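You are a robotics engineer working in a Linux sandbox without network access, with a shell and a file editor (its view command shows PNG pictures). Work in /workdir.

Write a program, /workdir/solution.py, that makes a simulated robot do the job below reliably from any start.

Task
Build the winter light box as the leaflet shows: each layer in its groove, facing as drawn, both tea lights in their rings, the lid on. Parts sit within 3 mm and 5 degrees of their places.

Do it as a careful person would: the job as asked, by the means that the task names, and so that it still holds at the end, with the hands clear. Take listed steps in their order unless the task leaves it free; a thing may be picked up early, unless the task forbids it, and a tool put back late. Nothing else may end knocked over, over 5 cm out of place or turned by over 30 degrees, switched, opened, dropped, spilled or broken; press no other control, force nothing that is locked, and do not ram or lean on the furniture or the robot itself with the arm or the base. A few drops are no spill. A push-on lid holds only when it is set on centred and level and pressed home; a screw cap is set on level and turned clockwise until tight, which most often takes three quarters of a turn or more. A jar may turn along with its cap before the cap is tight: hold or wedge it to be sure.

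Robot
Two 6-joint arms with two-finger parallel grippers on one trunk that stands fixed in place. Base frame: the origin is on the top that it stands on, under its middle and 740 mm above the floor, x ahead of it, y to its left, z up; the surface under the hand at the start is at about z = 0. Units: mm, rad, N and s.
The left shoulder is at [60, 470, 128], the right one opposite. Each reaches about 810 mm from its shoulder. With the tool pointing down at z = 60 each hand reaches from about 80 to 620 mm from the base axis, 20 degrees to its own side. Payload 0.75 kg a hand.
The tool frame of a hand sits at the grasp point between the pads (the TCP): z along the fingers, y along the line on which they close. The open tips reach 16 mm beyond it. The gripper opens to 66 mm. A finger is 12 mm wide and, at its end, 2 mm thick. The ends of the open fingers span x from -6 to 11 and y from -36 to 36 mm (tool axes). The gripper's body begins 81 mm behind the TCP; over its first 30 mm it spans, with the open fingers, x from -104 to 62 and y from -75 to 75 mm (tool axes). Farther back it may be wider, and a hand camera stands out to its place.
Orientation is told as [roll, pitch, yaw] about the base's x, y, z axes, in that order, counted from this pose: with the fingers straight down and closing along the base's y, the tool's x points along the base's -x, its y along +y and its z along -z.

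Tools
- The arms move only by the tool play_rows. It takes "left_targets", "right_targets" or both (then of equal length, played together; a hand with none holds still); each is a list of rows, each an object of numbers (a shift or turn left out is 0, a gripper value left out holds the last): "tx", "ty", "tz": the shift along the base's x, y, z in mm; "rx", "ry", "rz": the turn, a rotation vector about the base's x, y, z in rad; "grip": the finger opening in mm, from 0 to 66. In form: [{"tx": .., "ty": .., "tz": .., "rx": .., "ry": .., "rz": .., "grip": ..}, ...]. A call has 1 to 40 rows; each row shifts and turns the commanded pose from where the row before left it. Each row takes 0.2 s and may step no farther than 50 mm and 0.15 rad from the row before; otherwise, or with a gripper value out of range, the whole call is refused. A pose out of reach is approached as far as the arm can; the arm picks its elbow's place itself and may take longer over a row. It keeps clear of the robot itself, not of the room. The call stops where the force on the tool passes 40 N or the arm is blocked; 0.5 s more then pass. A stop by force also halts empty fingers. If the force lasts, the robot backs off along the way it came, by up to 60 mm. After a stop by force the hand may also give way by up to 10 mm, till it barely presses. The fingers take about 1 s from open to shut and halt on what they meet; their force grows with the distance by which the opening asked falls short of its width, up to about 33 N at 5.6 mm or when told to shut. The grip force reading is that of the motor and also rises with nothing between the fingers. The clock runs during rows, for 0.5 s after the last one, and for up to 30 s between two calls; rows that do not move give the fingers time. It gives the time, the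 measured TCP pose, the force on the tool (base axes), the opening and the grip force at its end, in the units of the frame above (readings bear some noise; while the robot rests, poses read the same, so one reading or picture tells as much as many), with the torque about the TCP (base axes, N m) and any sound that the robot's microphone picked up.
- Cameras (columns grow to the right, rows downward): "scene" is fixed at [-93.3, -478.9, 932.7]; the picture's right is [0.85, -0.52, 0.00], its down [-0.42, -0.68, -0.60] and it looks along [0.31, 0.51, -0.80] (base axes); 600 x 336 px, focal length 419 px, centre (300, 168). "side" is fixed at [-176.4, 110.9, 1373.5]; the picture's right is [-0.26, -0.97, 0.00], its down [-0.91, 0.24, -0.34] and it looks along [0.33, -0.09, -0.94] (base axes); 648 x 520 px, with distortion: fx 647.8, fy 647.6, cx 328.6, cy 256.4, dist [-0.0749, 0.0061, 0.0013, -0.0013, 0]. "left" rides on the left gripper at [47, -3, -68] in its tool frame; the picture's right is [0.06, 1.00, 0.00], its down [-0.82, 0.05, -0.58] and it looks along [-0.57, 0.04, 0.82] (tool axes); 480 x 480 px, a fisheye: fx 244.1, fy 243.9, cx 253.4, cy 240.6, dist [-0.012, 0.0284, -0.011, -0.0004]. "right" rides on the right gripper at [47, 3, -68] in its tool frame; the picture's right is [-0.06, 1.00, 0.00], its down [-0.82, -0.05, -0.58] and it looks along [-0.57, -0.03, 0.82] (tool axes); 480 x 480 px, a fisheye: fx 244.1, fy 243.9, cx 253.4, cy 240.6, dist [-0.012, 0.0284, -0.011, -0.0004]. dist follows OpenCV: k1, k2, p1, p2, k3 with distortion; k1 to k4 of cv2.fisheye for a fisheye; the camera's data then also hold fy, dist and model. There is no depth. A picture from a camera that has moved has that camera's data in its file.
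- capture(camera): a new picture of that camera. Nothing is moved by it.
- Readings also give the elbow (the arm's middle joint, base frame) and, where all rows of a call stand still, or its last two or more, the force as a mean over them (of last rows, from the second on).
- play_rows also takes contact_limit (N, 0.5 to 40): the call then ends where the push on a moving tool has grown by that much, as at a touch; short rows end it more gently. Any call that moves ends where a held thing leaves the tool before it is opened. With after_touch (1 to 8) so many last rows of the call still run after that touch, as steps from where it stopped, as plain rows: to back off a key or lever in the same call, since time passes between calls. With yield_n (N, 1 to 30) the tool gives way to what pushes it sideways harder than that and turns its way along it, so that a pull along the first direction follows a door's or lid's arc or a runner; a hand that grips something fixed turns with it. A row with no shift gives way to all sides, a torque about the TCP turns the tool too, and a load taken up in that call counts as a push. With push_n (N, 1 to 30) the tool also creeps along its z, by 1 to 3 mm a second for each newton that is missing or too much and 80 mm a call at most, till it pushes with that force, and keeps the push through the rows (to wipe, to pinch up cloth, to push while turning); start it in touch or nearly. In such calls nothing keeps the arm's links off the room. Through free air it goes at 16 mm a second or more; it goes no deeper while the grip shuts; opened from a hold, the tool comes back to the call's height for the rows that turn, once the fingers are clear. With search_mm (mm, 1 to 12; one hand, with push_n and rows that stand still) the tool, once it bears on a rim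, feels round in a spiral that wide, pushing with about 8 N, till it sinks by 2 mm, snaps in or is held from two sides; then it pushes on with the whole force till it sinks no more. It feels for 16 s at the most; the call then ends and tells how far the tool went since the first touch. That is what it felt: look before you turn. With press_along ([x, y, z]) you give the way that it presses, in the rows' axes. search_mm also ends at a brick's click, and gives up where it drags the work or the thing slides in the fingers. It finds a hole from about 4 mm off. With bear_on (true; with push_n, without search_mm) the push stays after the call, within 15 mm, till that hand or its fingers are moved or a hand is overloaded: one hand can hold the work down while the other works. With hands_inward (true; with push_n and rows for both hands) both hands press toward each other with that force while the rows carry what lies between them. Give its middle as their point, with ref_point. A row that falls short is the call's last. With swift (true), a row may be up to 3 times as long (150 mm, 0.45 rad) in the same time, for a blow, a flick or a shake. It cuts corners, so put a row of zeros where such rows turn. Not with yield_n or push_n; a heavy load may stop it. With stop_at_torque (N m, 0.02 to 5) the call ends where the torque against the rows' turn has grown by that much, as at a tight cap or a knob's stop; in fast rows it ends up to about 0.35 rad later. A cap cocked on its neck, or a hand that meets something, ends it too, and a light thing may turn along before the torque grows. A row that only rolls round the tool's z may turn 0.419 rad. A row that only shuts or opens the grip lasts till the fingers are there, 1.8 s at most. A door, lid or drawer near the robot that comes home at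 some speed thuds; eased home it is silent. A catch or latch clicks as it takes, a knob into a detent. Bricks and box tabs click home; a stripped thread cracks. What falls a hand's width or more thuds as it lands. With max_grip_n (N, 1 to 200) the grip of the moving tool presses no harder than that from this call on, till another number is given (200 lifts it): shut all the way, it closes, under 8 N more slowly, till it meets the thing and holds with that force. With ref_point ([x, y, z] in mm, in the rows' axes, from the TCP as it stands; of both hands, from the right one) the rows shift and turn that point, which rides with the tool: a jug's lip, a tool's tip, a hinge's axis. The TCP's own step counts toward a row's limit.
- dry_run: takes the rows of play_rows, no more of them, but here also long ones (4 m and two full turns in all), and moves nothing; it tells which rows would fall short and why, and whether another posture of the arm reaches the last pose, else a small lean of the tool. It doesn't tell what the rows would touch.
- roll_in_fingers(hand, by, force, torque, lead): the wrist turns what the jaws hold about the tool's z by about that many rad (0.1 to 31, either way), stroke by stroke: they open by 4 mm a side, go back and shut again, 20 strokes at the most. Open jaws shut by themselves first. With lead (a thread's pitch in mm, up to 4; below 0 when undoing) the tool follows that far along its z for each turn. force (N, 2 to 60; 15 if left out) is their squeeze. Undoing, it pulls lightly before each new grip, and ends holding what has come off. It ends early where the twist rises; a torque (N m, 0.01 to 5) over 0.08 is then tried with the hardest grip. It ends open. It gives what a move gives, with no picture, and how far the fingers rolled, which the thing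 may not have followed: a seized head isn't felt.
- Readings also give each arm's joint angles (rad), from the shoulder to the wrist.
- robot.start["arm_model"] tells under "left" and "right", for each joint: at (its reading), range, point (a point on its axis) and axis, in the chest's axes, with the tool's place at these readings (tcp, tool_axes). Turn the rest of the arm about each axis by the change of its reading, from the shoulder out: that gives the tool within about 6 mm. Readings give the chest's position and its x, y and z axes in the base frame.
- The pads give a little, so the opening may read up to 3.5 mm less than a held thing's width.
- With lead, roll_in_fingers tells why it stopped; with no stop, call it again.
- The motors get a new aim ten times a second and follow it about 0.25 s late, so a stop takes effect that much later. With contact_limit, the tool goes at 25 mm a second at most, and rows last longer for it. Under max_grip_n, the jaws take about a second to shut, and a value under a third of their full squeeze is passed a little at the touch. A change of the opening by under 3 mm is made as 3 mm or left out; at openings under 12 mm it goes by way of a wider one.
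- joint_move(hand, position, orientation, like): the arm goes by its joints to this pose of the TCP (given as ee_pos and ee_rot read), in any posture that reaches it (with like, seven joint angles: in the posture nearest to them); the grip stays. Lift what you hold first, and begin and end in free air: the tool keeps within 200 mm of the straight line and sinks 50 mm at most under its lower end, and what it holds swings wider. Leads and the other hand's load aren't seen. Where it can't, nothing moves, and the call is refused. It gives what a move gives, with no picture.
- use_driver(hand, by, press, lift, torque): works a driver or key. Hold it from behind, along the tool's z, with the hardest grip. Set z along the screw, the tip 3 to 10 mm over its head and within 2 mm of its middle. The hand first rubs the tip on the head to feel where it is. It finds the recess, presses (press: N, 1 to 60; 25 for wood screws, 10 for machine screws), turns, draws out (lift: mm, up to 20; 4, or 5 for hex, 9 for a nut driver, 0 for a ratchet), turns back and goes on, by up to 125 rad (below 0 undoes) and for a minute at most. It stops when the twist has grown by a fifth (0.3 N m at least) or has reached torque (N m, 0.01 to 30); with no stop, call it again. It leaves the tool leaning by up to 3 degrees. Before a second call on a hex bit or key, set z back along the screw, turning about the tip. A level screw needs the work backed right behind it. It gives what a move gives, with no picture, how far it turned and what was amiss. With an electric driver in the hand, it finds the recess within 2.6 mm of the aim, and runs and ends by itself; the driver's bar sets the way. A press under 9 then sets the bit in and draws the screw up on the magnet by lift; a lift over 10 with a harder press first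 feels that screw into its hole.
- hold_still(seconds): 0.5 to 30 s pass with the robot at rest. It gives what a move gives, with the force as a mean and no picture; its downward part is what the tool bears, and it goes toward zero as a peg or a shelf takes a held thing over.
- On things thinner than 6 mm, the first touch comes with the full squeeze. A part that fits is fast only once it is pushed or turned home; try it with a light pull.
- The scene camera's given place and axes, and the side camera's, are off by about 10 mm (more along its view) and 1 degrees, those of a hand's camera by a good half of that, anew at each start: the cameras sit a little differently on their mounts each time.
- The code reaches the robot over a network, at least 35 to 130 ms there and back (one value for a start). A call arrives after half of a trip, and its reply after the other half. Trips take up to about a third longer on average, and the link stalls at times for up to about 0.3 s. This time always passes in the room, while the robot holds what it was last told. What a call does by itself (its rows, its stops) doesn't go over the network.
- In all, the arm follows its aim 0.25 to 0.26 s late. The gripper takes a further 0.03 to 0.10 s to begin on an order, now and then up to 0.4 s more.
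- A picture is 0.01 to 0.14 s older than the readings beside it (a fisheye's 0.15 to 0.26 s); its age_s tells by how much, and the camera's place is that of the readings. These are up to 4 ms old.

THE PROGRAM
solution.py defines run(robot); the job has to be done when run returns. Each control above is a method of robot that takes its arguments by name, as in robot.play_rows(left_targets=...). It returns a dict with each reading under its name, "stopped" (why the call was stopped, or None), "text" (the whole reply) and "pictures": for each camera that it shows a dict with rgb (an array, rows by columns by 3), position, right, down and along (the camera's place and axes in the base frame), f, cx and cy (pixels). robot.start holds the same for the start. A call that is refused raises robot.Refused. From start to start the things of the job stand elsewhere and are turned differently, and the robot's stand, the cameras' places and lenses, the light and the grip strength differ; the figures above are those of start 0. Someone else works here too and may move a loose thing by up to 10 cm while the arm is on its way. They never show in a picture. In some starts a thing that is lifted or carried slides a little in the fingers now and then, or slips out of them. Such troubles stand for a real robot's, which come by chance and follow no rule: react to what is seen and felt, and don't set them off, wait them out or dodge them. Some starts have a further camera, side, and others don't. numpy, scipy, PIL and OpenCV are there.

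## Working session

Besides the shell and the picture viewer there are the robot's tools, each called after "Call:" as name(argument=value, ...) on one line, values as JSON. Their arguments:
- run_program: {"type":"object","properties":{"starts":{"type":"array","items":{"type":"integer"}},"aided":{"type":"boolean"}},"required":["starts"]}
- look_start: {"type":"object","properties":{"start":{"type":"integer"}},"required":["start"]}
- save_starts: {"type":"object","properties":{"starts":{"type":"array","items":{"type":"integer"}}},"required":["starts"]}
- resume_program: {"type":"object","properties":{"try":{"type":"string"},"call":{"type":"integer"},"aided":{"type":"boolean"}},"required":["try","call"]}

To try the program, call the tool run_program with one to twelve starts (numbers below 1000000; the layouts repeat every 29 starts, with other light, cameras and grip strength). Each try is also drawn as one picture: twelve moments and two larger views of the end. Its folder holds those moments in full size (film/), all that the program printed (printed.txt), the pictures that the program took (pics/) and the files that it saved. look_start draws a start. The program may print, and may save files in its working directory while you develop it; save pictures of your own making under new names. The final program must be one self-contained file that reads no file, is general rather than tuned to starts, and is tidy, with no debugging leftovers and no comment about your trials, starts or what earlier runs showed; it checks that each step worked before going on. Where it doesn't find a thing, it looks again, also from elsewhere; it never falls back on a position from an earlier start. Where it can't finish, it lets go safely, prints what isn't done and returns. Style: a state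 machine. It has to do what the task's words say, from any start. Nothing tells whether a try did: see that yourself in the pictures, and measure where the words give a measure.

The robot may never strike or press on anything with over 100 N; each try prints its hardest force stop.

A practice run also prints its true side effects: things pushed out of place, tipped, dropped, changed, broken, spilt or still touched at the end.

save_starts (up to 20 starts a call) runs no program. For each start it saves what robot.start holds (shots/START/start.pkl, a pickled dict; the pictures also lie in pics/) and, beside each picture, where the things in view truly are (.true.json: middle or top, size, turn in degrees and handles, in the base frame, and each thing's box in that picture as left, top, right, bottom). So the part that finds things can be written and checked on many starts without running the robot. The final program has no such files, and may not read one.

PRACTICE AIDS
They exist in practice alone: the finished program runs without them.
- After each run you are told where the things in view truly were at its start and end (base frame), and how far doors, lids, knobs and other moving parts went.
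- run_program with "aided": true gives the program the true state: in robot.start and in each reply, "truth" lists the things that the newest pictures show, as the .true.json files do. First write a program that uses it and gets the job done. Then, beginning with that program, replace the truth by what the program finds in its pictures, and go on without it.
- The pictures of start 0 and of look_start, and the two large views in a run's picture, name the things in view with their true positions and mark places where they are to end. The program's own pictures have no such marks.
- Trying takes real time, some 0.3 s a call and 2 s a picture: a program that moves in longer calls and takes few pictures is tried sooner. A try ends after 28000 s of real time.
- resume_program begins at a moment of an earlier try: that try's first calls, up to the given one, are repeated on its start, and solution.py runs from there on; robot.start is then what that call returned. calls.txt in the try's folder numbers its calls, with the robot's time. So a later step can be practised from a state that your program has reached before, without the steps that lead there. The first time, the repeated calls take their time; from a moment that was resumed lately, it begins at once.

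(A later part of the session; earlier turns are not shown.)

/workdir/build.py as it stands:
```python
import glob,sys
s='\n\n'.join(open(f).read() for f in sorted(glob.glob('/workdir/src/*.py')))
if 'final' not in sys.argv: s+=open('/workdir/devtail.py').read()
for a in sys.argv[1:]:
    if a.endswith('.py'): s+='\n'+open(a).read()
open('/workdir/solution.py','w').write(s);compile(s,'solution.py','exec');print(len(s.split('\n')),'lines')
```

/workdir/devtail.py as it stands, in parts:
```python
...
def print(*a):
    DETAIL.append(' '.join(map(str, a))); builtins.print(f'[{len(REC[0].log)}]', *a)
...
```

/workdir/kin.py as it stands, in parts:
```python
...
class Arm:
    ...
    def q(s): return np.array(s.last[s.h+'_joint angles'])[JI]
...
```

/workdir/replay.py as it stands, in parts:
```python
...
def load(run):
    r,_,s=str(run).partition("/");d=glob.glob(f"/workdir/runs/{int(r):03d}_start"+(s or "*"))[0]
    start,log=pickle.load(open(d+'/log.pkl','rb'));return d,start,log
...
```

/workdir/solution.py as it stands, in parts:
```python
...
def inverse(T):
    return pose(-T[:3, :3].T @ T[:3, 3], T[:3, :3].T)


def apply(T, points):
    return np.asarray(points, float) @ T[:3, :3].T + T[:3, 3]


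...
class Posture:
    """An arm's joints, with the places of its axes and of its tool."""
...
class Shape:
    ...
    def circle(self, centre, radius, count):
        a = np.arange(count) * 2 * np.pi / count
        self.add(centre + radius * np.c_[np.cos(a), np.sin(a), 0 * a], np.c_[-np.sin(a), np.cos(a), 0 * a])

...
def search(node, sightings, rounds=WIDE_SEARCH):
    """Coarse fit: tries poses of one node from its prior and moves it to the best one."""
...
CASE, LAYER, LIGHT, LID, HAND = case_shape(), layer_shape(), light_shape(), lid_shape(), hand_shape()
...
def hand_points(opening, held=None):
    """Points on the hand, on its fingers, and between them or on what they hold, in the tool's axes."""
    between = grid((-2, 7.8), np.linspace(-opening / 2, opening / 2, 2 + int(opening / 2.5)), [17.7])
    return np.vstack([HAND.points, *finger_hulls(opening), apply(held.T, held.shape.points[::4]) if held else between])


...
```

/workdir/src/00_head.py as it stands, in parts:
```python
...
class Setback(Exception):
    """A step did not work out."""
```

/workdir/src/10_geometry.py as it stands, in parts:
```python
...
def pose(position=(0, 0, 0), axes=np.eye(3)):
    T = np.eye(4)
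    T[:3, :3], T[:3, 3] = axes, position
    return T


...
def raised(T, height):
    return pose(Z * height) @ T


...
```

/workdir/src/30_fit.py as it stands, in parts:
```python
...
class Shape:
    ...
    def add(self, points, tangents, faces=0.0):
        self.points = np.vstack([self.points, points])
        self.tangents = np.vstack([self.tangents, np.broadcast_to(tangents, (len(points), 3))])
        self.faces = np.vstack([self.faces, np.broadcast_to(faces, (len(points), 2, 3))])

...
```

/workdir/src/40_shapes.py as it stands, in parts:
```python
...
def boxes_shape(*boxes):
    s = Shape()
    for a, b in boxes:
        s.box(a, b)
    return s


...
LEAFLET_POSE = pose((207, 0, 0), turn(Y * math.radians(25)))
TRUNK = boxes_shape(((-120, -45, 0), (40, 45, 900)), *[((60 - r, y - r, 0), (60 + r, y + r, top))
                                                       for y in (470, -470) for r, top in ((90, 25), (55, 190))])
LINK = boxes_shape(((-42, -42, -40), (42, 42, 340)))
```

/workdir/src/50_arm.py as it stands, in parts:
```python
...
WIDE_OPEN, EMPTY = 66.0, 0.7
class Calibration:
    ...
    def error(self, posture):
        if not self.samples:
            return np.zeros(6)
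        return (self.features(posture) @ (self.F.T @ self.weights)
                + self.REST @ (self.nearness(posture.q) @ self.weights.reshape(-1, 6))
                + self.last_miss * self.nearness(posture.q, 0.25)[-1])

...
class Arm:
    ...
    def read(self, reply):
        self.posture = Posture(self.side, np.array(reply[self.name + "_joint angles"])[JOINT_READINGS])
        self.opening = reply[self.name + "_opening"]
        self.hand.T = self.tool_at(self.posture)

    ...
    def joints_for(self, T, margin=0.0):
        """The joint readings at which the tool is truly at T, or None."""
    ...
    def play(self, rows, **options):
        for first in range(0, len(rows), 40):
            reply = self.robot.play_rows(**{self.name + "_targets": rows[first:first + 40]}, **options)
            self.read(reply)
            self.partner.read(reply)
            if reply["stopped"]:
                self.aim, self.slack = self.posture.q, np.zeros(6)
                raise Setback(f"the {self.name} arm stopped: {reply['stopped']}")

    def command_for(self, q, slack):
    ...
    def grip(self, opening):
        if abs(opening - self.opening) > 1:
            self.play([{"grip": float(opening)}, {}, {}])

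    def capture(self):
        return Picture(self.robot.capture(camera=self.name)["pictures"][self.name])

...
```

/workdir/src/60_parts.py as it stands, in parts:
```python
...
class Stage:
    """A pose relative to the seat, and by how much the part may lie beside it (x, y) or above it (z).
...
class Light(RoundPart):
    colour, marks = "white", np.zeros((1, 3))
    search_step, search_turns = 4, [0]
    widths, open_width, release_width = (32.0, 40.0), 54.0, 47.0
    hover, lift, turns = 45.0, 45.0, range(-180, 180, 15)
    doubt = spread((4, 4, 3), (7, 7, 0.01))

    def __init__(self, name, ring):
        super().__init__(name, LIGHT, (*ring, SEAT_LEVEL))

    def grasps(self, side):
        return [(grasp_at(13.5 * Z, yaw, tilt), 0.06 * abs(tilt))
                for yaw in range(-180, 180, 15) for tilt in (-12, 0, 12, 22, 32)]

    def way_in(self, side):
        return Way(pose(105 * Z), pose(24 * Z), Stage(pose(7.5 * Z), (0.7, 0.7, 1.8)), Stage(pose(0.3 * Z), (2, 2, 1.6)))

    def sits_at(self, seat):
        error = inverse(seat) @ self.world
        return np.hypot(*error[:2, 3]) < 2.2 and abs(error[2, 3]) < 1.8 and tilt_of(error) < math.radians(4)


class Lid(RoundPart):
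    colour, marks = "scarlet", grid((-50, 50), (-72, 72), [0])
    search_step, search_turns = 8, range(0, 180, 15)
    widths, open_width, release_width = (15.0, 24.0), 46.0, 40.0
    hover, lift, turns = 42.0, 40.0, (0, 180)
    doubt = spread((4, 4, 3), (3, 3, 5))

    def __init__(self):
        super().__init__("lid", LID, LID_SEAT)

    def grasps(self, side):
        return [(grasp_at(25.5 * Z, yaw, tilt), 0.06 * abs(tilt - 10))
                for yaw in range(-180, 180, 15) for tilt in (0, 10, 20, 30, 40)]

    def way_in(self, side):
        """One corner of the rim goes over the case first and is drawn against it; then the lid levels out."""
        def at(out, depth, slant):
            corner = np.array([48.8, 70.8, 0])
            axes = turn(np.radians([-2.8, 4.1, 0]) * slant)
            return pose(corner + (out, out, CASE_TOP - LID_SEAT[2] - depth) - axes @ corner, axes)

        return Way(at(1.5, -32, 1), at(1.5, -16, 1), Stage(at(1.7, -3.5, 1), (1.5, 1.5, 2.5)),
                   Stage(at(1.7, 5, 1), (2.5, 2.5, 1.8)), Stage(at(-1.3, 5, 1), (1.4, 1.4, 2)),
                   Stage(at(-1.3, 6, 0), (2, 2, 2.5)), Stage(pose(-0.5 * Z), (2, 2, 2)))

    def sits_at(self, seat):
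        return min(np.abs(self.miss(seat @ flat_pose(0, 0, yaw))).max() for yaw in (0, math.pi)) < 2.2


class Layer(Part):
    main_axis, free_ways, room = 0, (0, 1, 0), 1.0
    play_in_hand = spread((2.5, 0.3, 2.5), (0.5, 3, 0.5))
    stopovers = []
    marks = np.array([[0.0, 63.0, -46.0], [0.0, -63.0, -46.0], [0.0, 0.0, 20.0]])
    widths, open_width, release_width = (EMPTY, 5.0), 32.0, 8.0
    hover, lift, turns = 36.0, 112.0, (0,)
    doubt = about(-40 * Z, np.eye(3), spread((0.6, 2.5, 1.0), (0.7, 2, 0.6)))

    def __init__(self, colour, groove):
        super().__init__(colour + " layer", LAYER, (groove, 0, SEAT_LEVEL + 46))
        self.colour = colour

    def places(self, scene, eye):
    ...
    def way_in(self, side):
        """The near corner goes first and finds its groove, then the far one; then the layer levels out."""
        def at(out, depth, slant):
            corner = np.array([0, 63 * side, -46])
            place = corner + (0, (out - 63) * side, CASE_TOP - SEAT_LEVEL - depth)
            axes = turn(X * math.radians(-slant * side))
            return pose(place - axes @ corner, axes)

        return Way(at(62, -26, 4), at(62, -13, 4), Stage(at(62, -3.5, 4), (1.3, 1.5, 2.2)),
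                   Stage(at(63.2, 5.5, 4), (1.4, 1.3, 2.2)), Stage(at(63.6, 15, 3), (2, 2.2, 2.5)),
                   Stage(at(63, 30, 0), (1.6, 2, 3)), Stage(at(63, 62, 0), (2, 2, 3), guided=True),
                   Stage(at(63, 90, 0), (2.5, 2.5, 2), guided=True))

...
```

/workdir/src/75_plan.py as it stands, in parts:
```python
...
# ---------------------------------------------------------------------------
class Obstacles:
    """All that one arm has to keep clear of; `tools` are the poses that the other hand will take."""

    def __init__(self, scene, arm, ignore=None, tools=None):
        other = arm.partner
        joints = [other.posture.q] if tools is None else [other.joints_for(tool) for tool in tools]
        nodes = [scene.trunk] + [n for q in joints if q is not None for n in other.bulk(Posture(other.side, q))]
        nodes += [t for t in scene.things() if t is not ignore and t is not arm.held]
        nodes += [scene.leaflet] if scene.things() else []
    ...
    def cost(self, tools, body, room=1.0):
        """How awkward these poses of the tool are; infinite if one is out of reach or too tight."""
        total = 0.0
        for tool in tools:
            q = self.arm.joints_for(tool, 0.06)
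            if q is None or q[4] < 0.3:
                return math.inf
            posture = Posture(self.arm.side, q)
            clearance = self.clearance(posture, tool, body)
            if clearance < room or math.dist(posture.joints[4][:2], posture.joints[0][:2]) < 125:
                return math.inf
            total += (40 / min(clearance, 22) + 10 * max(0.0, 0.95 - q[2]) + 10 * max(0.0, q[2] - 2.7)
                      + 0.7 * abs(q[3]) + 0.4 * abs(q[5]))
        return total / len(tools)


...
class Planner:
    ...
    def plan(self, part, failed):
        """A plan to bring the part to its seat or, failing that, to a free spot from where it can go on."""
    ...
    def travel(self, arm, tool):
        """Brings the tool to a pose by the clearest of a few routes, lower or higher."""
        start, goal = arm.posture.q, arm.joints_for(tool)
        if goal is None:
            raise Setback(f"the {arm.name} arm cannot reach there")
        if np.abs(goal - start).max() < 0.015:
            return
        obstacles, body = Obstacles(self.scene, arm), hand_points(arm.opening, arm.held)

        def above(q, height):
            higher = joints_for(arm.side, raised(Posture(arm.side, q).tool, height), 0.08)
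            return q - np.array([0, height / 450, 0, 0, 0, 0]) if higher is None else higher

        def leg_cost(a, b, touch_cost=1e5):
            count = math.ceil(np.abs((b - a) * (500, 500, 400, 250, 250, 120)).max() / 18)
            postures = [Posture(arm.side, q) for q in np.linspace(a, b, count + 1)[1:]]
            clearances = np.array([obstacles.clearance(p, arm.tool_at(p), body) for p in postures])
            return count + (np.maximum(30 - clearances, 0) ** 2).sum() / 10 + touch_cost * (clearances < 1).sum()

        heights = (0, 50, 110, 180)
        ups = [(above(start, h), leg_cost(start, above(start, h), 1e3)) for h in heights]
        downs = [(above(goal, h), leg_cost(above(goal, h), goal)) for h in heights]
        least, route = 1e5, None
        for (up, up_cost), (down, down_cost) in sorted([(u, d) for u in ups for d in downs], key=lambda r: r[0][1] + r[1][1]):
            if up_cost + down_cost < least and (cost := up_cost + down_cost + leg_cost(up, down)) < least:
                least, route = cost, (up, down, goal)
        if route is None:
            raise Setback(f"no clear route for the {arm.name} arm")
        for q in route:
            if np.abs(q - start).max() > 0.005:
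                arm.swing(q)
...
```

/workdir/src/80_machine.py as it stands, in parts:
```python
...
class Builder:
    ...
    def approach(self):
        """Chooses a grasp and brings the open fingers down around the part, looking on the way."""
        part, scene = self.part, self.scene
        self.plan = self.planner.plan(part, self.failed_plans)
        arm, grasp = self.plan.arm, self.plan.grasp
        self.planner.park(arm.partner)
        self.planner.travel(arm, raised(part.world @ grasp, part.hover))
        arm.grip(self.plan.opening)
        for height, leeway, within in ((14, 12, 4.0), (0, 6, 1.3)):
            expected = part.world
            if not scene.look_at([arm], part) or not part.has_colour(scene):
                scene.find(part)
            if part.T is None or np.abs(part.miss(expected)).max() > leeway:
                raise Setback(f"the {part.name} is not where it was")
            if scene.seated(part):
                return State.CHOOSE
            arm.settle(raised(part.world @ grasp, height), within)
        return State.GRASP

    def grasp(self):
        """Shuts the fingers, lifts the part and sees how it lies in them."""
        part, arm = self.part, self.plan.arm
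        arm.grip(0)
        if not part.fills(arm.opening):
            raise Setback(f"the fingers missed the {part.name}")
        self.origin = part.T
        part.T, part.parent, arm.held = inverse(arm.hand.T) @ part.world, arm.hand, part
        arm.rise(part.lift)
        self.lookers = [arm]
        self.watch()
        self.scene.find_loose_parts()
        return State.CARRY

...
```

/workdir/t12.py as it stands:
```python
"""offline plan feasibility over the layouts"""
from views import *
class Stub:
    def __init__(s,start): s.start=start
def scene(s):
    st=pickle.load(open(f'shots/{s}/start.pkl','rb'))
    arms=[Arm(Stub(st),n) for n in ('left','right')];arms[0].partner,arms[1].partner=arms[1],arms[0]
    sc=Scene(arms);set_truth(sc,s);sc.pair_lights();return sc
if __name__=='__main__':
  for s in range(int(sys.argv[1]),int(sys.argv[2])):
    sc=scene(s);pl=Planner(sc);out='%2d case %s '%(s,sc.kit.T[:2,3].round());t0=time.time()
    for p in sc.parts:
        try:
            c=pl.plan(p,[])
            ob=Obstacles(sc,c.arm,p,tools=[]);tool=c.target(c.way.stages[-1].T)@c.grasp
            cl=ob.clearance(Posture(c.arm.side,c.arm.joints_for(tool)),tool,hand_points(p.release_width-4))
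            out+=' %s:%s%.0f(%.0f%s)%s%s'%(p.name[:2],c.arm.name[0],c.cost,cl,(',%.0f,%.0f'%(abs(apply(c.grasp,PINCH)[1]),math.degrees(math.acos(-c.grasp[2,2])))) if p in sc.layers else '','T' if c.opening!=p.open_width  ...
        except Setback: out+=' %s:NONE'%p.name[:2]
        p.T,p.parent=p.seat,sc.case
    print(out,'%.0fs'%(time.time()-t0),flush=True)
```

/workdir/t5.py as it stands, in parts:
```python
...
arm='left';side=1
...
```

```bash
cd /workdir && python build.py && cat > t21.py <<'E'
import pickle,re,numpy as np,math
from solution import *
out=pickle.load(open('runs/014_start25/dry.pkl','rb'))
body=hand_points(54)
rows=[]
from collections import Counter
print(Counter(re.sub(r'[\d.]+','N',re.sub(r'row [\d, ]+','row ',t)) for *_,t in out).most_common(8))
for p,tool,path,text in out:
    m=re.search(r'short: row ([\d, ]+)',text)
    bad=[int(v) for v in re.findall(r'\d+',m.group(1))] if m else []
    if bad and min(bad)<15: continue
    for i in range(14,25):
        if bad and i>min(bad): break
        P=Posture(1,path[i]);pts=apply(P.tool,body)
        def boxd(a,b): 
            a,b=np.array(a),np.array(b);return np.linalg.norm(np.maximum(np.abs(pts-(a+b)/2)-(b-a)/2,0),axis=1).min()
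        rad=np.hypot(pts[:,0]-60,pts[:,1]-470)
        base=np.hypot(np.maximum(rad,0),np.maximum(pts[:,2]-128,0)).min()
        a,b=P.joints[1],P.joints[2];t=np.clip((pts-a)@(b-a)/((b-a)@(b-a)),0,1);up=np.linalg.norm(pts-a-np.outer(t,b-a),axis=1).min()
        rows.append((bool(bad) and i==min(bad),p[1]>230,base,up,boxd((-120,-45,0),(40,45,900)),math.dist(P.joints[4][:2],P.joints[0][:2]),P.q[2],P.q[4],*P.tool[:3,3],i))
R=np.array(rows,float);np.set_printoptions(precision=1,suppress=True,linewidth=200)
for nb in (1,0):
    B=R[(R[:,0]==1)&(R[:,1]==nb)];G=R[(R[:,0]==0)&(R[:,1]==nb)]
    print('near base' if nb else 'near mast',len(B),len(G))
    print(B[np.argsort(-B[:,2 if nb else 4])][:25,2:])
    print('good min',G[:,2:8].min(0), np.percentile(G[:,2:8],2,axis=0))
E
python t21.py
```

```text
1771 linesTraceback (most recent call last):
  File "/workdir/t21.py", line 7, in <module>
    print(Counter(re.sub(r'[\d.]+','N',re.sub(r'row [\d, ]+','row ',t)) for *_,t in out).most_common(8))
    ~~~~~^^^^^^^^^^^^^^^^^^^^^^^^^^^^^^^^^^^^^^^^^^^^^^^^^^^^^^^^^^^^^^^^^^^^^^^^^^^^^^^^^^^^^^^^^^^^^^^
  File "/workdir/solution.py", line 1694, in print
    DETAIL.append(' '.join(map(str, a))); builtins.print(f'[{len(REC[0].log)}]', *a)
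                                                                 ^^^^^^^^^^
AttributeError: 'NoneType' object has no attribute 'log'
```

```bash
cd /workdir && sed -i 's/^from solution import \*/from solution import *\nfrom builtins import print/' t21.py && python t21.py
```

```text
[('every row is in reach', 555), ("left hand would fall short: row (row : the arm would meet the robot's body; short by N mm and N rad; no clear posture reaches the last pose from here)", 81), ("left hand would fall short: row (row : the arm would meet the robot's body; short by N mm and N rad; no clear posture reaches the last pose from here; it does with the tool turned by [N, N, N] rad about the base axes)", 23), ("left hand would fall short: row (row : the arm would meet the robot's body; short by N mm and N rad; no clear posture reaches the last pose from here; it does with the tool turned by [-N, N, N] rad about the base axes)", 14), ("left hand would fall short: row (row : the arm would meet the robot's body; short by N mm and N rad; no clear posture reaches the last pose from here; it does with the tool turned by [N, N, -N] rad about the base axes)", 12), ("left hand would fall short: row (row : the arm would meet the robot's body; short by N mm and N rad; no clear posture reaches the last pose from here; it does with the tool turned by [-N, N, -N] rad about the base axes)", 4), ('left hand would fall short: row (row : the arm would meet the other arm; short by N mm and N rad; another posture of the arm reaches the last pose)', 3), ("left hand would fall short: row (row : the arm would meet the robot's body; short by N mm and N rad; no clear posture reaches the last pose from here; it does with the tool turned by [-N, -N, -N] rad about the base axes)", 3)]
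near base 125 3344
[[117.8  94.2 303.3 236.8   2.4   1.4 194.5 423.2  76.   21. ]
 [111.6  87.  211.3 232.1   2.5   1.4 147.6 370.8  76.   21. ]
 [110.7 111.1 146.3 188.5   2.6   1.   59.7 315.   30.7  24. ]
 [109.6 100.6 181.6 225.9   2.5   1.4 152.7 358.4  76.   21. ]
 [107.  107.6 341.2 223.5   2.5   1.2 201.5 396.8  31.   24. ]
 [106.7  85.7 231.9 200.3   2.5   1.4 121.4 349.8  91.6  20. ]
 [106.4 106.1 326.  222.9   2.5   1.2 193.9 384.4  46.   23. ]
 [104.9  88.5 203.6 224.8   2.4   1.5  96.3 347.1  91.   20. ]
 [100.7  99.1 329.8 197.2   2.5   1.4 188.7 411.8  91.6  20. ]
 [100.1 104.7 164.3 122.3   2.8   0.5  54.  275.4  31.6  24. ]
 [ 99.8 100.1 277.3 211.6   2.6   1.1 222.4 428.   31.   24. ]
 [ 98.5  98.1 280.3 194.5   2.5   1.4 158.6 362.8  91.6  20. ]
 [ 98.1  97.1 220.3 173.1   2.5   1.3 114.9 345.5  90.7  20. ]
 [ 96.2  71.4 230.3 170.1   2.5   1.3 121.1 352.5  91.8  20. ]
 [ 94.6  93.8 265.6 205.1   2.5   1.4 134.2 350.6  91.   20. ]
 [ 93.9  91.5 235.6 190.2   2.5   1.4 114.2 349.1  91.6  20. ]
 [ 92.9  93.  165.2 160.9   2.7   0.9 104.2 315.3  31.5  24. ]
 [ 92.4  79.3 211.8 166.2   2.6   1.3  77.8 339.   91.8  20. ]
 [ 92.1  92.2 268.4 171.1   2.7   0.9 207.5 383.3  31.5  24. ]
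 [ 91.6  81.1 253.3 210.9   2.5   1.5 119.2 369.9  91.   20. ]
 [ 91.4  91.4 263.2 166.4   2.7   0.8 202.8 357.6  31.8  24. ]
 [ 90.5  90.6 351.  165.1   2.7   0.9 220.8 432.9  46.5  23. ]
 [ 90.2  77.9 194.  195.4   2.6   1.2  74.8 335.1  46.6  23. ]
 [ 90.   90.1 283.6 149.8   2.7   0.8 209.9 377.3  31.8  24. ]
 [ 89.4  89.6 235.9 177.6   2.7   0.9 165.2 340.   31.8  24. ]]
good min [ 27.8  27.8  76.4 110.4   1.9   0.3] [ 65.1  63.7  97.4 115.1   2.1   0.7]
near mast 14 3730
[[332.5 255.6   0.  409.6   1.8   1.   51.6  56.8  45.7  23. ]
 [376.  184.8   0.  492.    1.3   1.8  61.6  66.7 106.   19. ]
 [333.4 212.7   0.  460.2   1.6   1.4  64.8  72.   31.6  24. ]
 [338.4 256.9   0.  415.1   1.7   1.1  53.5  48.5  61.8  22. ]
 [332.9 255.9   0.  396.7   1.8   1.1  66.9  46.5 106.6  19. ]
 [327.5 251.4   0.  413.7   1.7   1.3  59.7  71.4 106.   19. ]
 [339.3 250.1   0.  431.4   1.7   1.2  62.2  57.6  45.7  23. ]
 [349.9 255.3   0.  435.3   1.6   1.4  43.1  72.9  90.7  20. ]
 [343.  200.4   0.  473.4   1.5   1.5  58.9  83.1  31.   24. ]
 [348.2 252.9   0.  433.9   1.7   1.1  55.7  44.1  46.8  23. ]
 [331.1 250.5   0.  416.2   1.7   1.4  94.4  80.  105.7  19. ]
 [347.  254.4   0.  411.    1.5   1.6  49.2  95.2 165.7  15. ]
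 [316.4 201.5   0.  445.5   1.6   1.5  42.   93.6  61.6  22. ]
 [342.4 252.9   0.  428.6   1.7   1.2  55.1  78.3  30.7  24. ]]
good min [166.2 147.1   0.  199.6   1.1   0.3] [197.7 176.5   0.  236.7   1.4   0.6]
```

```bash
cd /workdir && cat > t22.py <<'E'
import pickle,re,numpy as np,math
from solution import *
from builtins import print
from scipy.optimize import minimize
out=pickle.load(open('runs/014_start25/dry.pkl','rb'))
S=[]
for p,tool,path,text in out:
    if p[1]<230: continue
    m=re.search(r'short: row ([\d, ]+)',text)
    bad=[int(v) for v in re.findall(r'\d+',m.group(1))] if m else []
    if bad and min(bad)<15: continue
    for i in range(14,25):
        if bad and i>min(bad): break
        S.append((Posture(1,path[i]).tool,bool(bad) and i==min(bad)))
T=np.array([s[0] for s in S]);y=np.array([s[1] for s in S])
np.set_printoptions(precision=0,suppress=True,linewidth=200)
# base point at z in tool coordinates
for z in (60,128):
    L=np.array([apply(inverse(t),(60,470,z)) for t in T])
    im=np.full((700,1400,3),255,np.uint8)
    for l,b in sorted(zip(L.tolist(),y),key=lambda r:r[1]):
        c=(0,0,255) if b else (0,160,0)
        cv2.circle(im,(int(350+l[0]*1.3),int(350+l[1]*1.3)),3 if b else 1,c,-1)
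        cv2.circle(im,(int(1050+l[0]*1.3),int(450+l[2]*1.3)),3 if b else 1,c,-1)
    for l in HAND.points:
        cv2.circle(im,(int(350+l[0]*1.3),int(350+l[1]*1.3)),1,(0,0,0),-1);cv2.circle(im,(int(1050+l[0]*1.3),int(450+l[2]*1.3)),1,(0,0,0),-1)
    cv2.imwrite('view/m.png',im)
E
python t22.py
```

```text
(no output)
```

View /workdir/view/m.png

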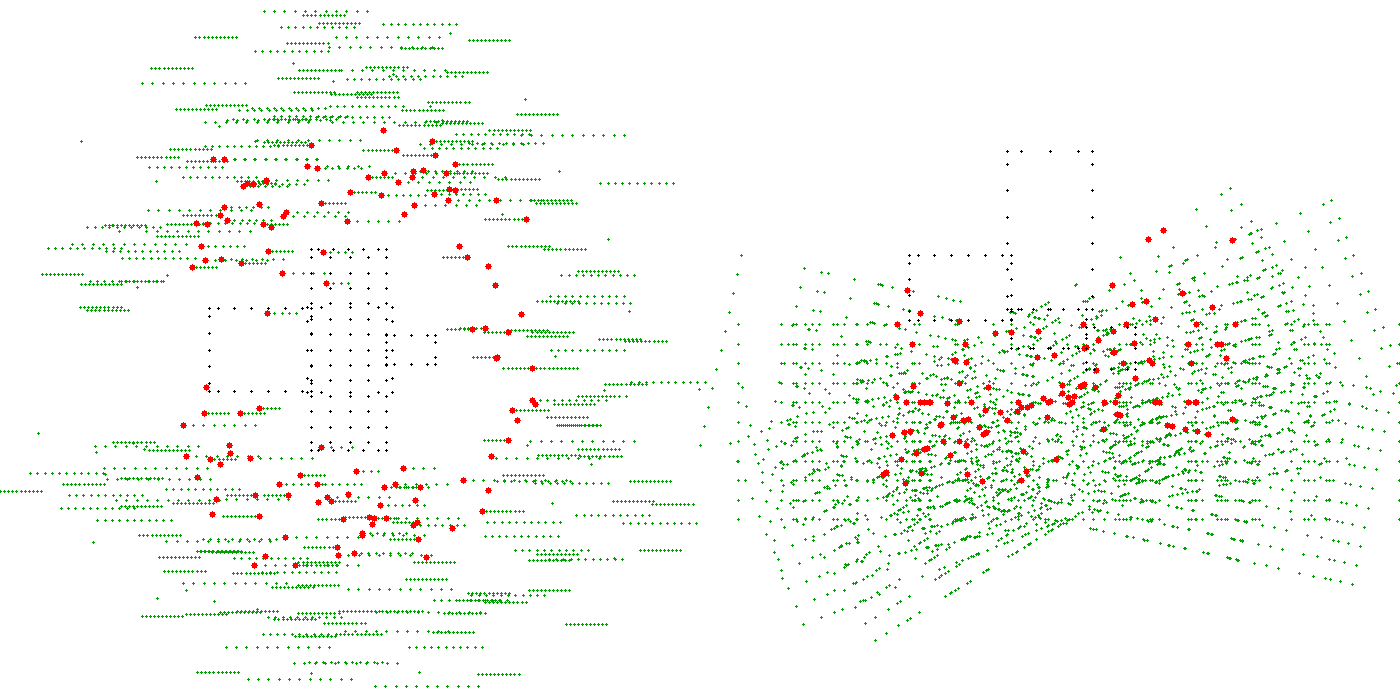

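```bash
cd /workdir && cat >> t22.py <<'E'
body=hand_points(54)
W=np.array([apply(t,body) for t in T])-(60,470,0)
def clear(boxes):
    return np.min([np.linalg.norm(np.maximum(np.abs(W-(np.add(a,b))/2)-np.subtract(b,a)/2,0),axis=2).min(1) for a,b in boxes],0)
for top in (60,100,130,160,190):
  for r in (55,70,80,90,100):
    c=clear([((-r,-r,0),(r,r,top)),((-55,-55,0),(55,55,190)),((-90,-90,0),(90,90,25))])
    print(top,r,'bad missed',(c[y]>3.5).sum(),'of',y.sum(),'max %.0f'%c[y].max(),'good lost',(c[~y]<3.5).sum())
E
python t22.py
```

```text
60 55 bad missed 57 of 125 max 37 good lost 259
60 70 bad missed 57 of 125 max 37 good lost 259
60 80 bad missed 57 of 125 max 34 good lost 259
60 90 bad missed 53 of 125 max 26 good lost 264
60 100 bad missed 38 of 125 max 18 good lost 283
100 55 bad missed 57 of 125 max 37 good lost 259
100 70 bad missed 54 of 125 max 33 good lost 264
100 80 bad missed 36 of 125 max 25 good lost 282
100 90 bad missed 17 of 125 max 18 good lost 353
100 100 bad missed 4 of 125 max 8 good lost 476
130 55 bad missed 57 of 125 max 37 good lost 259
130 70 bad missed 35 of 125 max 30 good lost 291
130 80 bad missed 17 of 125 max 24 good lost 388
130 90 bad missed 7 of 125 max 16 good lost 548
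130 100 bad missed 2 of 125 max 6 good lost 768
160 55 bad missed 57 of 125 max 37 good lost 259
160 70 bad missed 31 of 125 max 29 good lost 373
160 80 bad missed 10 of 125 max 20 good lost 574
160 90 bad missed 6 of 125 max 14 good lost 821
160 100 bad missed 2 of 125 max 5 good lost 1141
190 55 bad missed 57 of 125 max 37 good lost 259
190 70 bad missed 26 of 125 max 28 good lost 521
190 80 bad missed 9 of 125 max 18 good lost 788
190 90 bad missed 4 of 125 max 8 good lost 1073
190 100 bad missed 0 of 125 max 0 good lost 1430
```

```bash
cd /workdir && cat > t22.py <<'E'
import pickle,re,numpy as np,math
from solution import *
from builtins import print
out=pickle.load(open('runs/014_start25/dry.pkl','rb'))
np.set_printoptions(precision=0,suppress=True,linewidth=200)
body=hand_points(54)
for near in (1,0):
    S=[]
    for p,tool,path,text in out:
        if (p[1]>230)!=near: continue
        m=re.search(r'short: row ([\d, ]+)',text)
        bad=[int(v) for v in re.findall(r'\d+',m.group(1))] if m else []
        if bad and min(bad)<15: continue
        for i in range(14,25):
            if bad and i>min(bad): break
            S.append((Posture(1,path[i]).tool,bool(bad) and i==min(bad)))
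    T=np.array([s[0] for s in S]);y=np.array([s[1] for s in S])
    W=np.array([apply(t,body) for t in T])
    def clear(boxes):
        return np.min([np.linalg.norm(np.maximum(np.abs(W-(np.add(a,b))/2)-np.subtract(b,a)/2,0),axis=2).min(1) for a,b in boxes],0)
    if near:
        for z in (70,100,128):
            c=np.linalg.norm(W-(60,470,z),axis=2).min(1);print(z,np.sort(c[y])[::-1][:12],[(c[~y]<t).sum() for t in (100,110,120,130)])
    else:
        for B in ([((-120,-45,0),(40,45,900))],[((-45,-45,0),(45,45,110)),((-250,-28,110),(20,28,900))],[((-45,-45,0),(45,45,110)),((-250,-35,110),(30,35,900))]):
            c=clear(B);print(np.sort(c[y])[::-1],(c[~y]<1).sum())
E
python t22.py
```

```text
70 [118. 117. 115. 114. 114. 114. 113. 113. 113. 112. 112. 112.] [np.int64(157), np.int64(313), np.int64(549), np.int64(836)]
100 [119. 116. 111. 111. 110. 110. 109. 108. 108. 106. 106. 105.] [np.int64(383), np.int64(622), np.int64(911), np.int64(1214)]
128 [122. 120. 111. 110. 109. 108. 107. 106. 106. 101. 100.  98.] [np.int64(612), np.int64(884), np.int64(1216), np.int64(1504)]
[0. 0. 0. 0. 0. 0. 0. 0. 0. 0. 0. 0. 0. 0.] 727
[0. 0. 0. 0. 0. 0. 0. 0. 0. 0. 0. 0. 0. 0.] 392
[0. 0. 0. 0. 0. 0. 0. 0. 0. 0. 0. 0. 0. 0.] 488
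```

```bash
cd /workdir && python - <<'E'
import re
def sub(f,a,b,n=1):
    s=open('src/'+f).read();assert s.count(a)>=1,(f,a);open('src/'+f,'w').write(s.replace(a,b) if n==0 else s.replace(a,b,n))
sub('40_shapes.py','''TRUNK = boxes_shape(((-120, -45, 0), (40, 45, 900)), *[((60 - r, y - r, 0), (60 + r, y + r, top))
                                                       for y in (470, -470) for r, top in ((90, 25), (55, 190))])''',
'''TRUNK = boxes_shape(((-45, -45, 0), (45, 45, 110)), ((-250, -28, 110), (20, 28, 900)),
                    *[((60 - r, y - r, 0), (60 + r, y + r, top)) for y in (470, -470) for r, top in ((90, 25), (55, 190))])''')
sub('50_arm.py','''            if reply["stopped"]:
                self.aim, self.slack = self.posture.q, np.zeros(6)
                raise Setback(f"the {self.name} arm stopped: {reply['stopped']}")
''','''            if reply["stopped"] or "out of reach" in reply["text"]:
                self.aim, self.slack = self.posture.q, np.zeros(6)
                raise Setback(f"the {self.name} arm stopped: {reply['stopped'] or 'out of reach'}")
''')
sub('50_arm.py','''    def capture(self):''','''    def shut(self, force):
        self.play([{"grip": 0.0}, {}, {}], max_grip_n=force)

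    def capture(self):''')
sub('80_machine.py','''        arm.grip(0)
''','''        arm.shut(part.squeeze)
''')
sub('80_machine.py','''        self.planner.travel(arm, raised(part.world @ grasp, part.hover))
        arm.grip(self.plan.opening)
''','''        arm.grip(self.plan.opening)
        self.planner.travel(arm, raised(part.world @ grasp, part.hover))
''')
sub('60_parts.py','widths, open_width, release_width = (32.0, 40.0), 54.0, 47.0','widths, open_width, release_width, squeeze = (32.0, 40.0), 54.0, 47.0, 12')
sub('60_parts.py','widths, open_width, release_width = (15.0, 24.0), 46.0, 40.0','widths, open_width, release_width, squeeze = (15.0, 24.0), 46.0, 40.0, 200')
sub('60_parts.py','widths, open_width, release_width = (EMPTY, 5.0), 32.0, 8.0','widths, open_width, release_width, squeeze = (EMPTY, 5.0), 32.0, 8.0, 200')
sub('60_parts.py','Stage(pose(7.5 * Z), (0.7, 0.7, 1.8))','Stage(pose(7.5 * Z), (0.9, 0.9, 1.8))')
sub('60_parts.py','abs(error[2, 3]) < 1.8 and','-5 < error[2, 3] < 1.8 and')
sub('60_parts.py','Stage(at(-1.3, 6, 0), (2, 2, 2.5))','Stage(at(-2.2, 6, 0), (3, 3, 2.5))')
sub('60_parts.py','''                   Stage(at(63, 30, 0), (1.6, 2, 3)), Stage(at(63, 62, 0), (2, 2, 3), guided=True),
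                   Stage(at(63, 90, 0), (2.5, 2.5, 2), guided=True))''','''                   *[Stage(at(63, depth, 0), (4, 4, high), guided=True) for depth, high in ((30, 4), (62, 4), (90, 2))])''')
sub('75_plan.py','''            total += (40 / min(clearance, 22) + 10 * max(0.0, 0.95 - q[2]) + 10 * max(0.0, q[2] - 2.7)
                      + 0.7 * abs(q[3]) + 0.4 * abs(q[5]))''','''            from_own_base = np.linalg.norm(apply(tool, body) - posture.joints[0] + 58 * Z, axis=1).min()
            total += (40 / min(clearance, 22) + 0.4 * max(0.0, 135 - from_own_base) + 10 * max(0.0, 0.95 - q[2])
                      + 10 * max(0.0, q[2] - 2.7) + 0.7 * abs(q[3]) + 0.4 * abs(q[5]))''')
sub('75_plan.py','''        def above(q, height):
            higher = joints_for(arm.side, raised(Posture(arm.side, q).tool, height), 0.08)
            return q - np.array([0, height / 450, 0, 0, 0, 0]) if higher is None else higher
''','''        def above(q, ahead, height):
            higher = joints_for(arm.side, pose((ahead, 0, height)) @ Posture(arm.side, q).tool, 0.08)
            return q - np.array([0, height / 450, 0, 0, 0, 0]) if higher is None else higher
''')
sub('75_plan.py','''        heights = (0, 50, 110, 180)
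        ups = [(above(start, h), leg_cost(start, above(start, h), 1e3)) for h in heights]
        downs = [(above(goal, h), leg_cost(above(goal, h), goal)) for h in heights]
''','''        ups = [(q, leg_cost(start, q, 1e3)) for q in (above(start, *detour) for detour in DETOURS)]
        downs = [(q, leg_cost(q, goal)) for q in (above(goal, *detour) for detour in DETOURS)]
''')
sub('75_plan.py','''class Obstacles:''','''DETOURS = [(0, 0), (0, 50), (0, 110), (0, 180), (70, 110), (140, 150)]


class Obstacles:''')
sub('75_plan.py','by the clearest of a few routes, lower or higher.','by the clearest of a few routes: direct, higher or farther ahead.')
E
python build.py && cat views.py | head -40; (python t12.py 0 15 > /tmp/a.txt & python t12.py 15 29 > /tmp/b.txt; wait; cat /tmp/a.txt /tmp/b.txt)
```

```text
1776 lines
"""views.pkl: for run 11, every lookout picture with its posture, mount and truth-based fit"""
from dev import *
from replay import load,decode
from summ2 import truth
class Stub:
    def __init__(s,start): s.start=start
def arm_at(start,log,name):
    """yields (arm, n) with the arm set to each lookout"""
    stub=Stub(start);arm=Arm(stub,name);arm.partner=arm
    idx=[i for i,(n,k,o) in enumerate(log) if n=='capture' and k['camera']==name]
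    seq=iter([log[i-1][2] for i in idx[:2]]);caps=iter(idx[:2])
    stub.play_rows=lambda **k: next(seq);stub.capture=lambda **k: decode(log[next(caps)][2])
    arm.find_mount()
    return arm,idx[1:]
def set_truth(sc,s):
    T=truth(s);get=lambda n:[t for t in T if n in t['name']]
    c=get('blue')[0]['centre'];sc.kit.T=pose((c[0]-103,c[1]-200,0))
    def put(p,T): p.parent=sc.kit;p.T=inverse(sc.kit.T)@T
    for l in sc.layers: put(l,pose(get(l.colour+' '+{'red':'oval'}.get(l.colour,''))[0]['centre']))
    for l,t in zip(sc.lights,get('tea light')): put(l,pose((*t['centre'][:2],t['centre'][2]-18.5)))
    t=get('case lid')[0];put(sc.lid,flat_pose(*t['centre'][:2],math.radians(t['yaw']+90),t['centre'][2]-18))
STARTS=[0,1,3,4,6,7,8,9,11,12,13,15]
if __name__=='__main__':
  out=[]
  for s in STARTS:
    d,start,log=load(f'11/{s}')
    arms,idxs=zip(*[arm_at(start,log,n) for n in ('left','right')])
    sc=Scene(list(arms));set_truth(sc,s)
    for k in range(4):
        for arm,idx in zip(arms,idxs):
            i=idx[k];[a.read(log[i-1][2]) for a in arms];arm.robot.capture=lambda **kw: decode(log[i][2])
            sc.look([arm]);e=sc.eyes[0]
            sup=support(sc.seen,[sc.kit,sc.case])
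            def samp(th,pts):
                keep,uv=in_view(e,th,np.array(pts,float),sc.blockers(arm.hand))
                return e.picture.lookup(e.picture.smooth,uv[keep])
            C={'median':np.median(e.picture.smooth[:200][e.picture.usable[:200]>0],0)[None]}
            C['board']=samp(sc.kit,[(x,y,6) for x in (-90,-40,175) for y in range(-300,301,30)])
            C['table']=samp(sc.kit,[(x,y,0) for x in (-130,) for y in range(-300,301,30)]+[(x,y,0) for x in range(-100,180,30) for y in (350,-350)])
            C['wood']=samp(sc.case,[(x,y,13.6) for x in range(-70,80,14) for y in range(-50,51,14)]+[(x,y,z) for x in range(-70,10,14) for y in (-70.3,70.3) for z in range(25,100,14)])
 0 case [225.  30.]  le:l9(8) ri:l6(9) bl:l7(29,14,28) pu:r10(4,14,20) te:l10(4,14,20) gr:r9(4,14,20) br:l10(4,14,20) wh:l9(4,14,20) re:r9(4,14,20) li:r5(10) 2s
 1 case [225.  30.]  le:l8(8) ri:l6(9) bl:l7(29,14,28) pu:r10(4,14,20) te:l10(4,14,20) gr:r9(4,14,20) br:l10(4,14,20) wh:l9(4,14,20) re:r9(4,14,20) li:r5(10) 2s
 2 case [225. -20.]  le:l6(9) ri:l11(7) bl:l7(29,14,28) pu:r10(4,14,20) te:l10(4,14,20) gr:r10(4,14,20) br:l10(4,14,20) wh:l9(4,14,20) re:r10(4,14,20) li:r5(10) 2s
 3 case [175. -20.]  le:l6(9) ri:l6(8) bl:l6(29,14,28) pu:r10(4,14,20) te:l9(4,14,20) gr:r9(4,14,20) br:l9(4,14,20) wh:l9(4,14,20) re:r9(4,14,20) li:r5(10) 2s
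 4 case [175.  30.]  le:l8(9) ri:l14(8) bl:l7(29,14,28) pu:r9(4,14,20) te:l9(4,14,20) gr:r9(4,14,20) br:l10(4,14,20) wh:l9(4,14,20) re:r12(4,14,20) li:r5(10) 2s
 5 case [275. -70.]  le:l7(24)R ri:r6(9) bl:l7(29,14,28) pu:r10(4,14,20) te:l10(4,14,20) gr:r10(4,14,20) br:l10(4,14,20) wh:l9(4,14,20) re:r10(4,14,20) li:r5(10) 5s
 6 case [325. -20.]  le:l7(9) ri:r5(9) bl:l7(29,14,28) pu:r10(4,14,20) te:l10(4,14,20) gr:r10(4,14,20) br:l10(4,14,20) wh:l10(4,14,20) re:r10(4,14,20) li:r5(10) 2s
 7 case [275.  80.]  le:l7(8) ri:l5(9) bl:l7(29,14,28) pu:r10(3,14,28) te:l10(4,14,20) gr:r9(4,14,20) br:l10(4,14,20) wh:l10(4,14,20) re:r9(4,14,20) li:l5(10) 2s
 8 case [275. -70.]  le:l7(24)R ri:r9(8) bl:l7(29,14,28) pu:r10(4,14,20) te:l10(4,14,20) gr:r10(4,14,20) br:l10(4,14,20) wh:l9(4,14,20) re:r10(4,14,20) li:r5(10) 4s
 9 case [225.  30.]  le:l9(7) ri:r7(9) bl:l7(29,14,28) pu:r10(4,14,20) te:l10(4,14,20) gr:r9(4,14,20) br:l10(4,14,20) wh:l9(4,14,20) re:r9(4,14,20) li:r5(10) 2s
10 case [225. -20.]  le:l5(9) ri:l6(8) bl:l7(29,14,28) pu:r10(4,14,20) te:l10(4,14,20) gr:r10(4,14,20) br:l10(4,14,20) wh:l9(4,14,20) re:r10(4,14,20) li:r5(10) 3s
11 case [ 275. -120.]  le:l9(24)R ri:r12(24)R bl:l7(29,14,28) pu:r10(4,14,20) te:l10(3,14,28) gr:r10(4,14,20) br:l10(3,14,28) wh:l10(3,14,28) re:r10(4,14,20) li:r5(10) 4s
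12 case [175.  30.]  le:l5(9) ri:l5(9) bl:l7(29,14,28) pu:r9(4,14,20) te:l9(4,14,20) gr:r9(4,14,20) br:l10(4,14,20) wh:l9(4,14,20) re:r12(4,14,20) li:r5(10) 2s
13 case [275. -70.]  le:r7(24)R ri:r6(9) bl:l7(29,14,28) pu:r10(4,14,20) te:l10(4,14,20) gr:r10(4,14,20) br:l10(4,14,20) wh:l9(4,14,20) re:r10(4,14,20) li:r5(10) 4s
14 case [225. -20.]  le:l5(9) ri:l6(8) bl:l7(29,14,28) pu:r10(4,14,20) te:l10(4,14,20) gr:r10(4,14,20) br:l10(4,14,20) wh:l9(4,14,20) re:r10(4,14,20) li:r5(10) 2s
15 case [175. -20.]  le:l7(8) ri:l8(7) bl:l6(29,14,28) pu:r10(4,14,20) te:l9(4,14,20) gr:r9(4,14,20) br:l9(4,14,20) wh:l9(4,14,20) re:r9(4,14,20) li:r5(10) 2s
16 case [225.  30.]  le:l5(9) ri:l7(8) bl:l7(29,14,28) pu:r10(4,14,20) te:l10(4,14,20) gr:r9(4,14,20) br:l10(4,14,20) wh:l9(4,14,20) re:r9(4,14,20) li:r5(10) 2s
17 case [225. -20.]  le:l5(9) ri:l6(8) bl:l7(29,14,28) pu:r10(4,14,20) te:l10(4,14,20) gr:r10(4,14,20) br:l10(4,14,20) wh:l9(4,14,20) re:r10(4,14,20) li:r5(10) 2s
18 case [275. -70.]  le:l7(24)R ri:r8(7) bl:l7(29,14,28) pu:r10(4,14,20) te:l10(4,14,20) gr:r10(4,14,20) br:l10(4,14,20) wh:l9(4,14,20) re:r10(4,14,20) li:r5(10) 6s
19 case [275.  30.]  le:l5(9) ri:l6(9) bl:l7(29,14,28) pu:r10(4,14,20) te:l10(4,14,20) gr:r10(4,14,20) br:l10(4,14,20) wh:l10(4,14,20) re:r10(4,14,20) li:r6(10) 2s
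20 case [225. -20.]  le:l5(9) ri:l7(7) bl:l7(29,14,28) pu:r10(4,14,20) te:l10(4,14,20) gr:r10(4,14,20) br:l10(4,14,20) wh:l9(4,14,20) re:r10(4,14,20) li:r5(10) 2s
21 case [325.  80.]  le:l5(9) ri:l5(9) bl:l7(29,14,28) pu:r10(3,14,28) te:l10(4,14,20) gr:r10(3,14,28) br:l10(4,14,20) wh:l10(4,14,20) re:r10(4,14,20) li:l6(9) 3s
22 case [225. -20.]  le:l6(9) ri:l7(8) bl:l7(29,14,28) pu:r10(4,14,20) te:l10(4,14,20) gr:r10(4,14,20) br:l10(4,14,20) wh:l9(4,14,20) re:r10(4,14,20) li:r5(10) 2s
23 case [325. -20.]  le:l7(9) ri:l8(7) bl:l7(29,14,28) pu:r10(4,14,20) te:l10(4,14,20) gr:r10(4,14,20) br:l10(4,14,20) wh:l10(4,14,20) re:r10(4,14,20) li:r4(10) 2s
24 case [225. -20.]  le:l6(9) ri:l13(8) bl:l7(29,14,28) pu:r10(4,14,20) te:l10(4,14,20) gr:r10(4,14,20) br:l10(4,14,20) wh:l9(4,14,20) re:r10(4,14,20) li:r5(10) 2s
25 case [225. -20.]  le:l6(8) ri:l6(8) bl:l7(29,14,28) pu:r10(4,14,20) te:l10(4,14,20) gr:r10(4,14,20) br:l10(4,14,20) wh:l9(4,14,20) re:r10(4,14,20) li:r6(10) 2s
26 case [275. -70.]  le:l7(24)R ri:r7(8) bl:l7(29,14,28) pu:r10(4,14,20) te:l10(4,14,20) gr:r10(4,14,20) br:l10(4,14,20) wh:l9(4,14,20) re:r10(4,14,20) li:r5(10) 4s
27 case [325. -20.]  le:l7(9) ri:l8(7) bl:l7(29,14,28) pu:r10(4,14,20) te:l10(4,14,20) gr:r10(4,14,20) br:l10(4,14,20) wh:l10(4,14,20) re:r10(4,14,20) li:r5(10) 2s
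28 case [325.  30.]  le:l5(9) ri:l7(8) bl:l7(29,14,28) pu:r10(4,14,20) te:l10(4,14,20) gr:r10(4,14,20) br:l10(4,14,20) wh:l10(4,14,20) re:r10(4,14,20) li:r5(10) 2s
```

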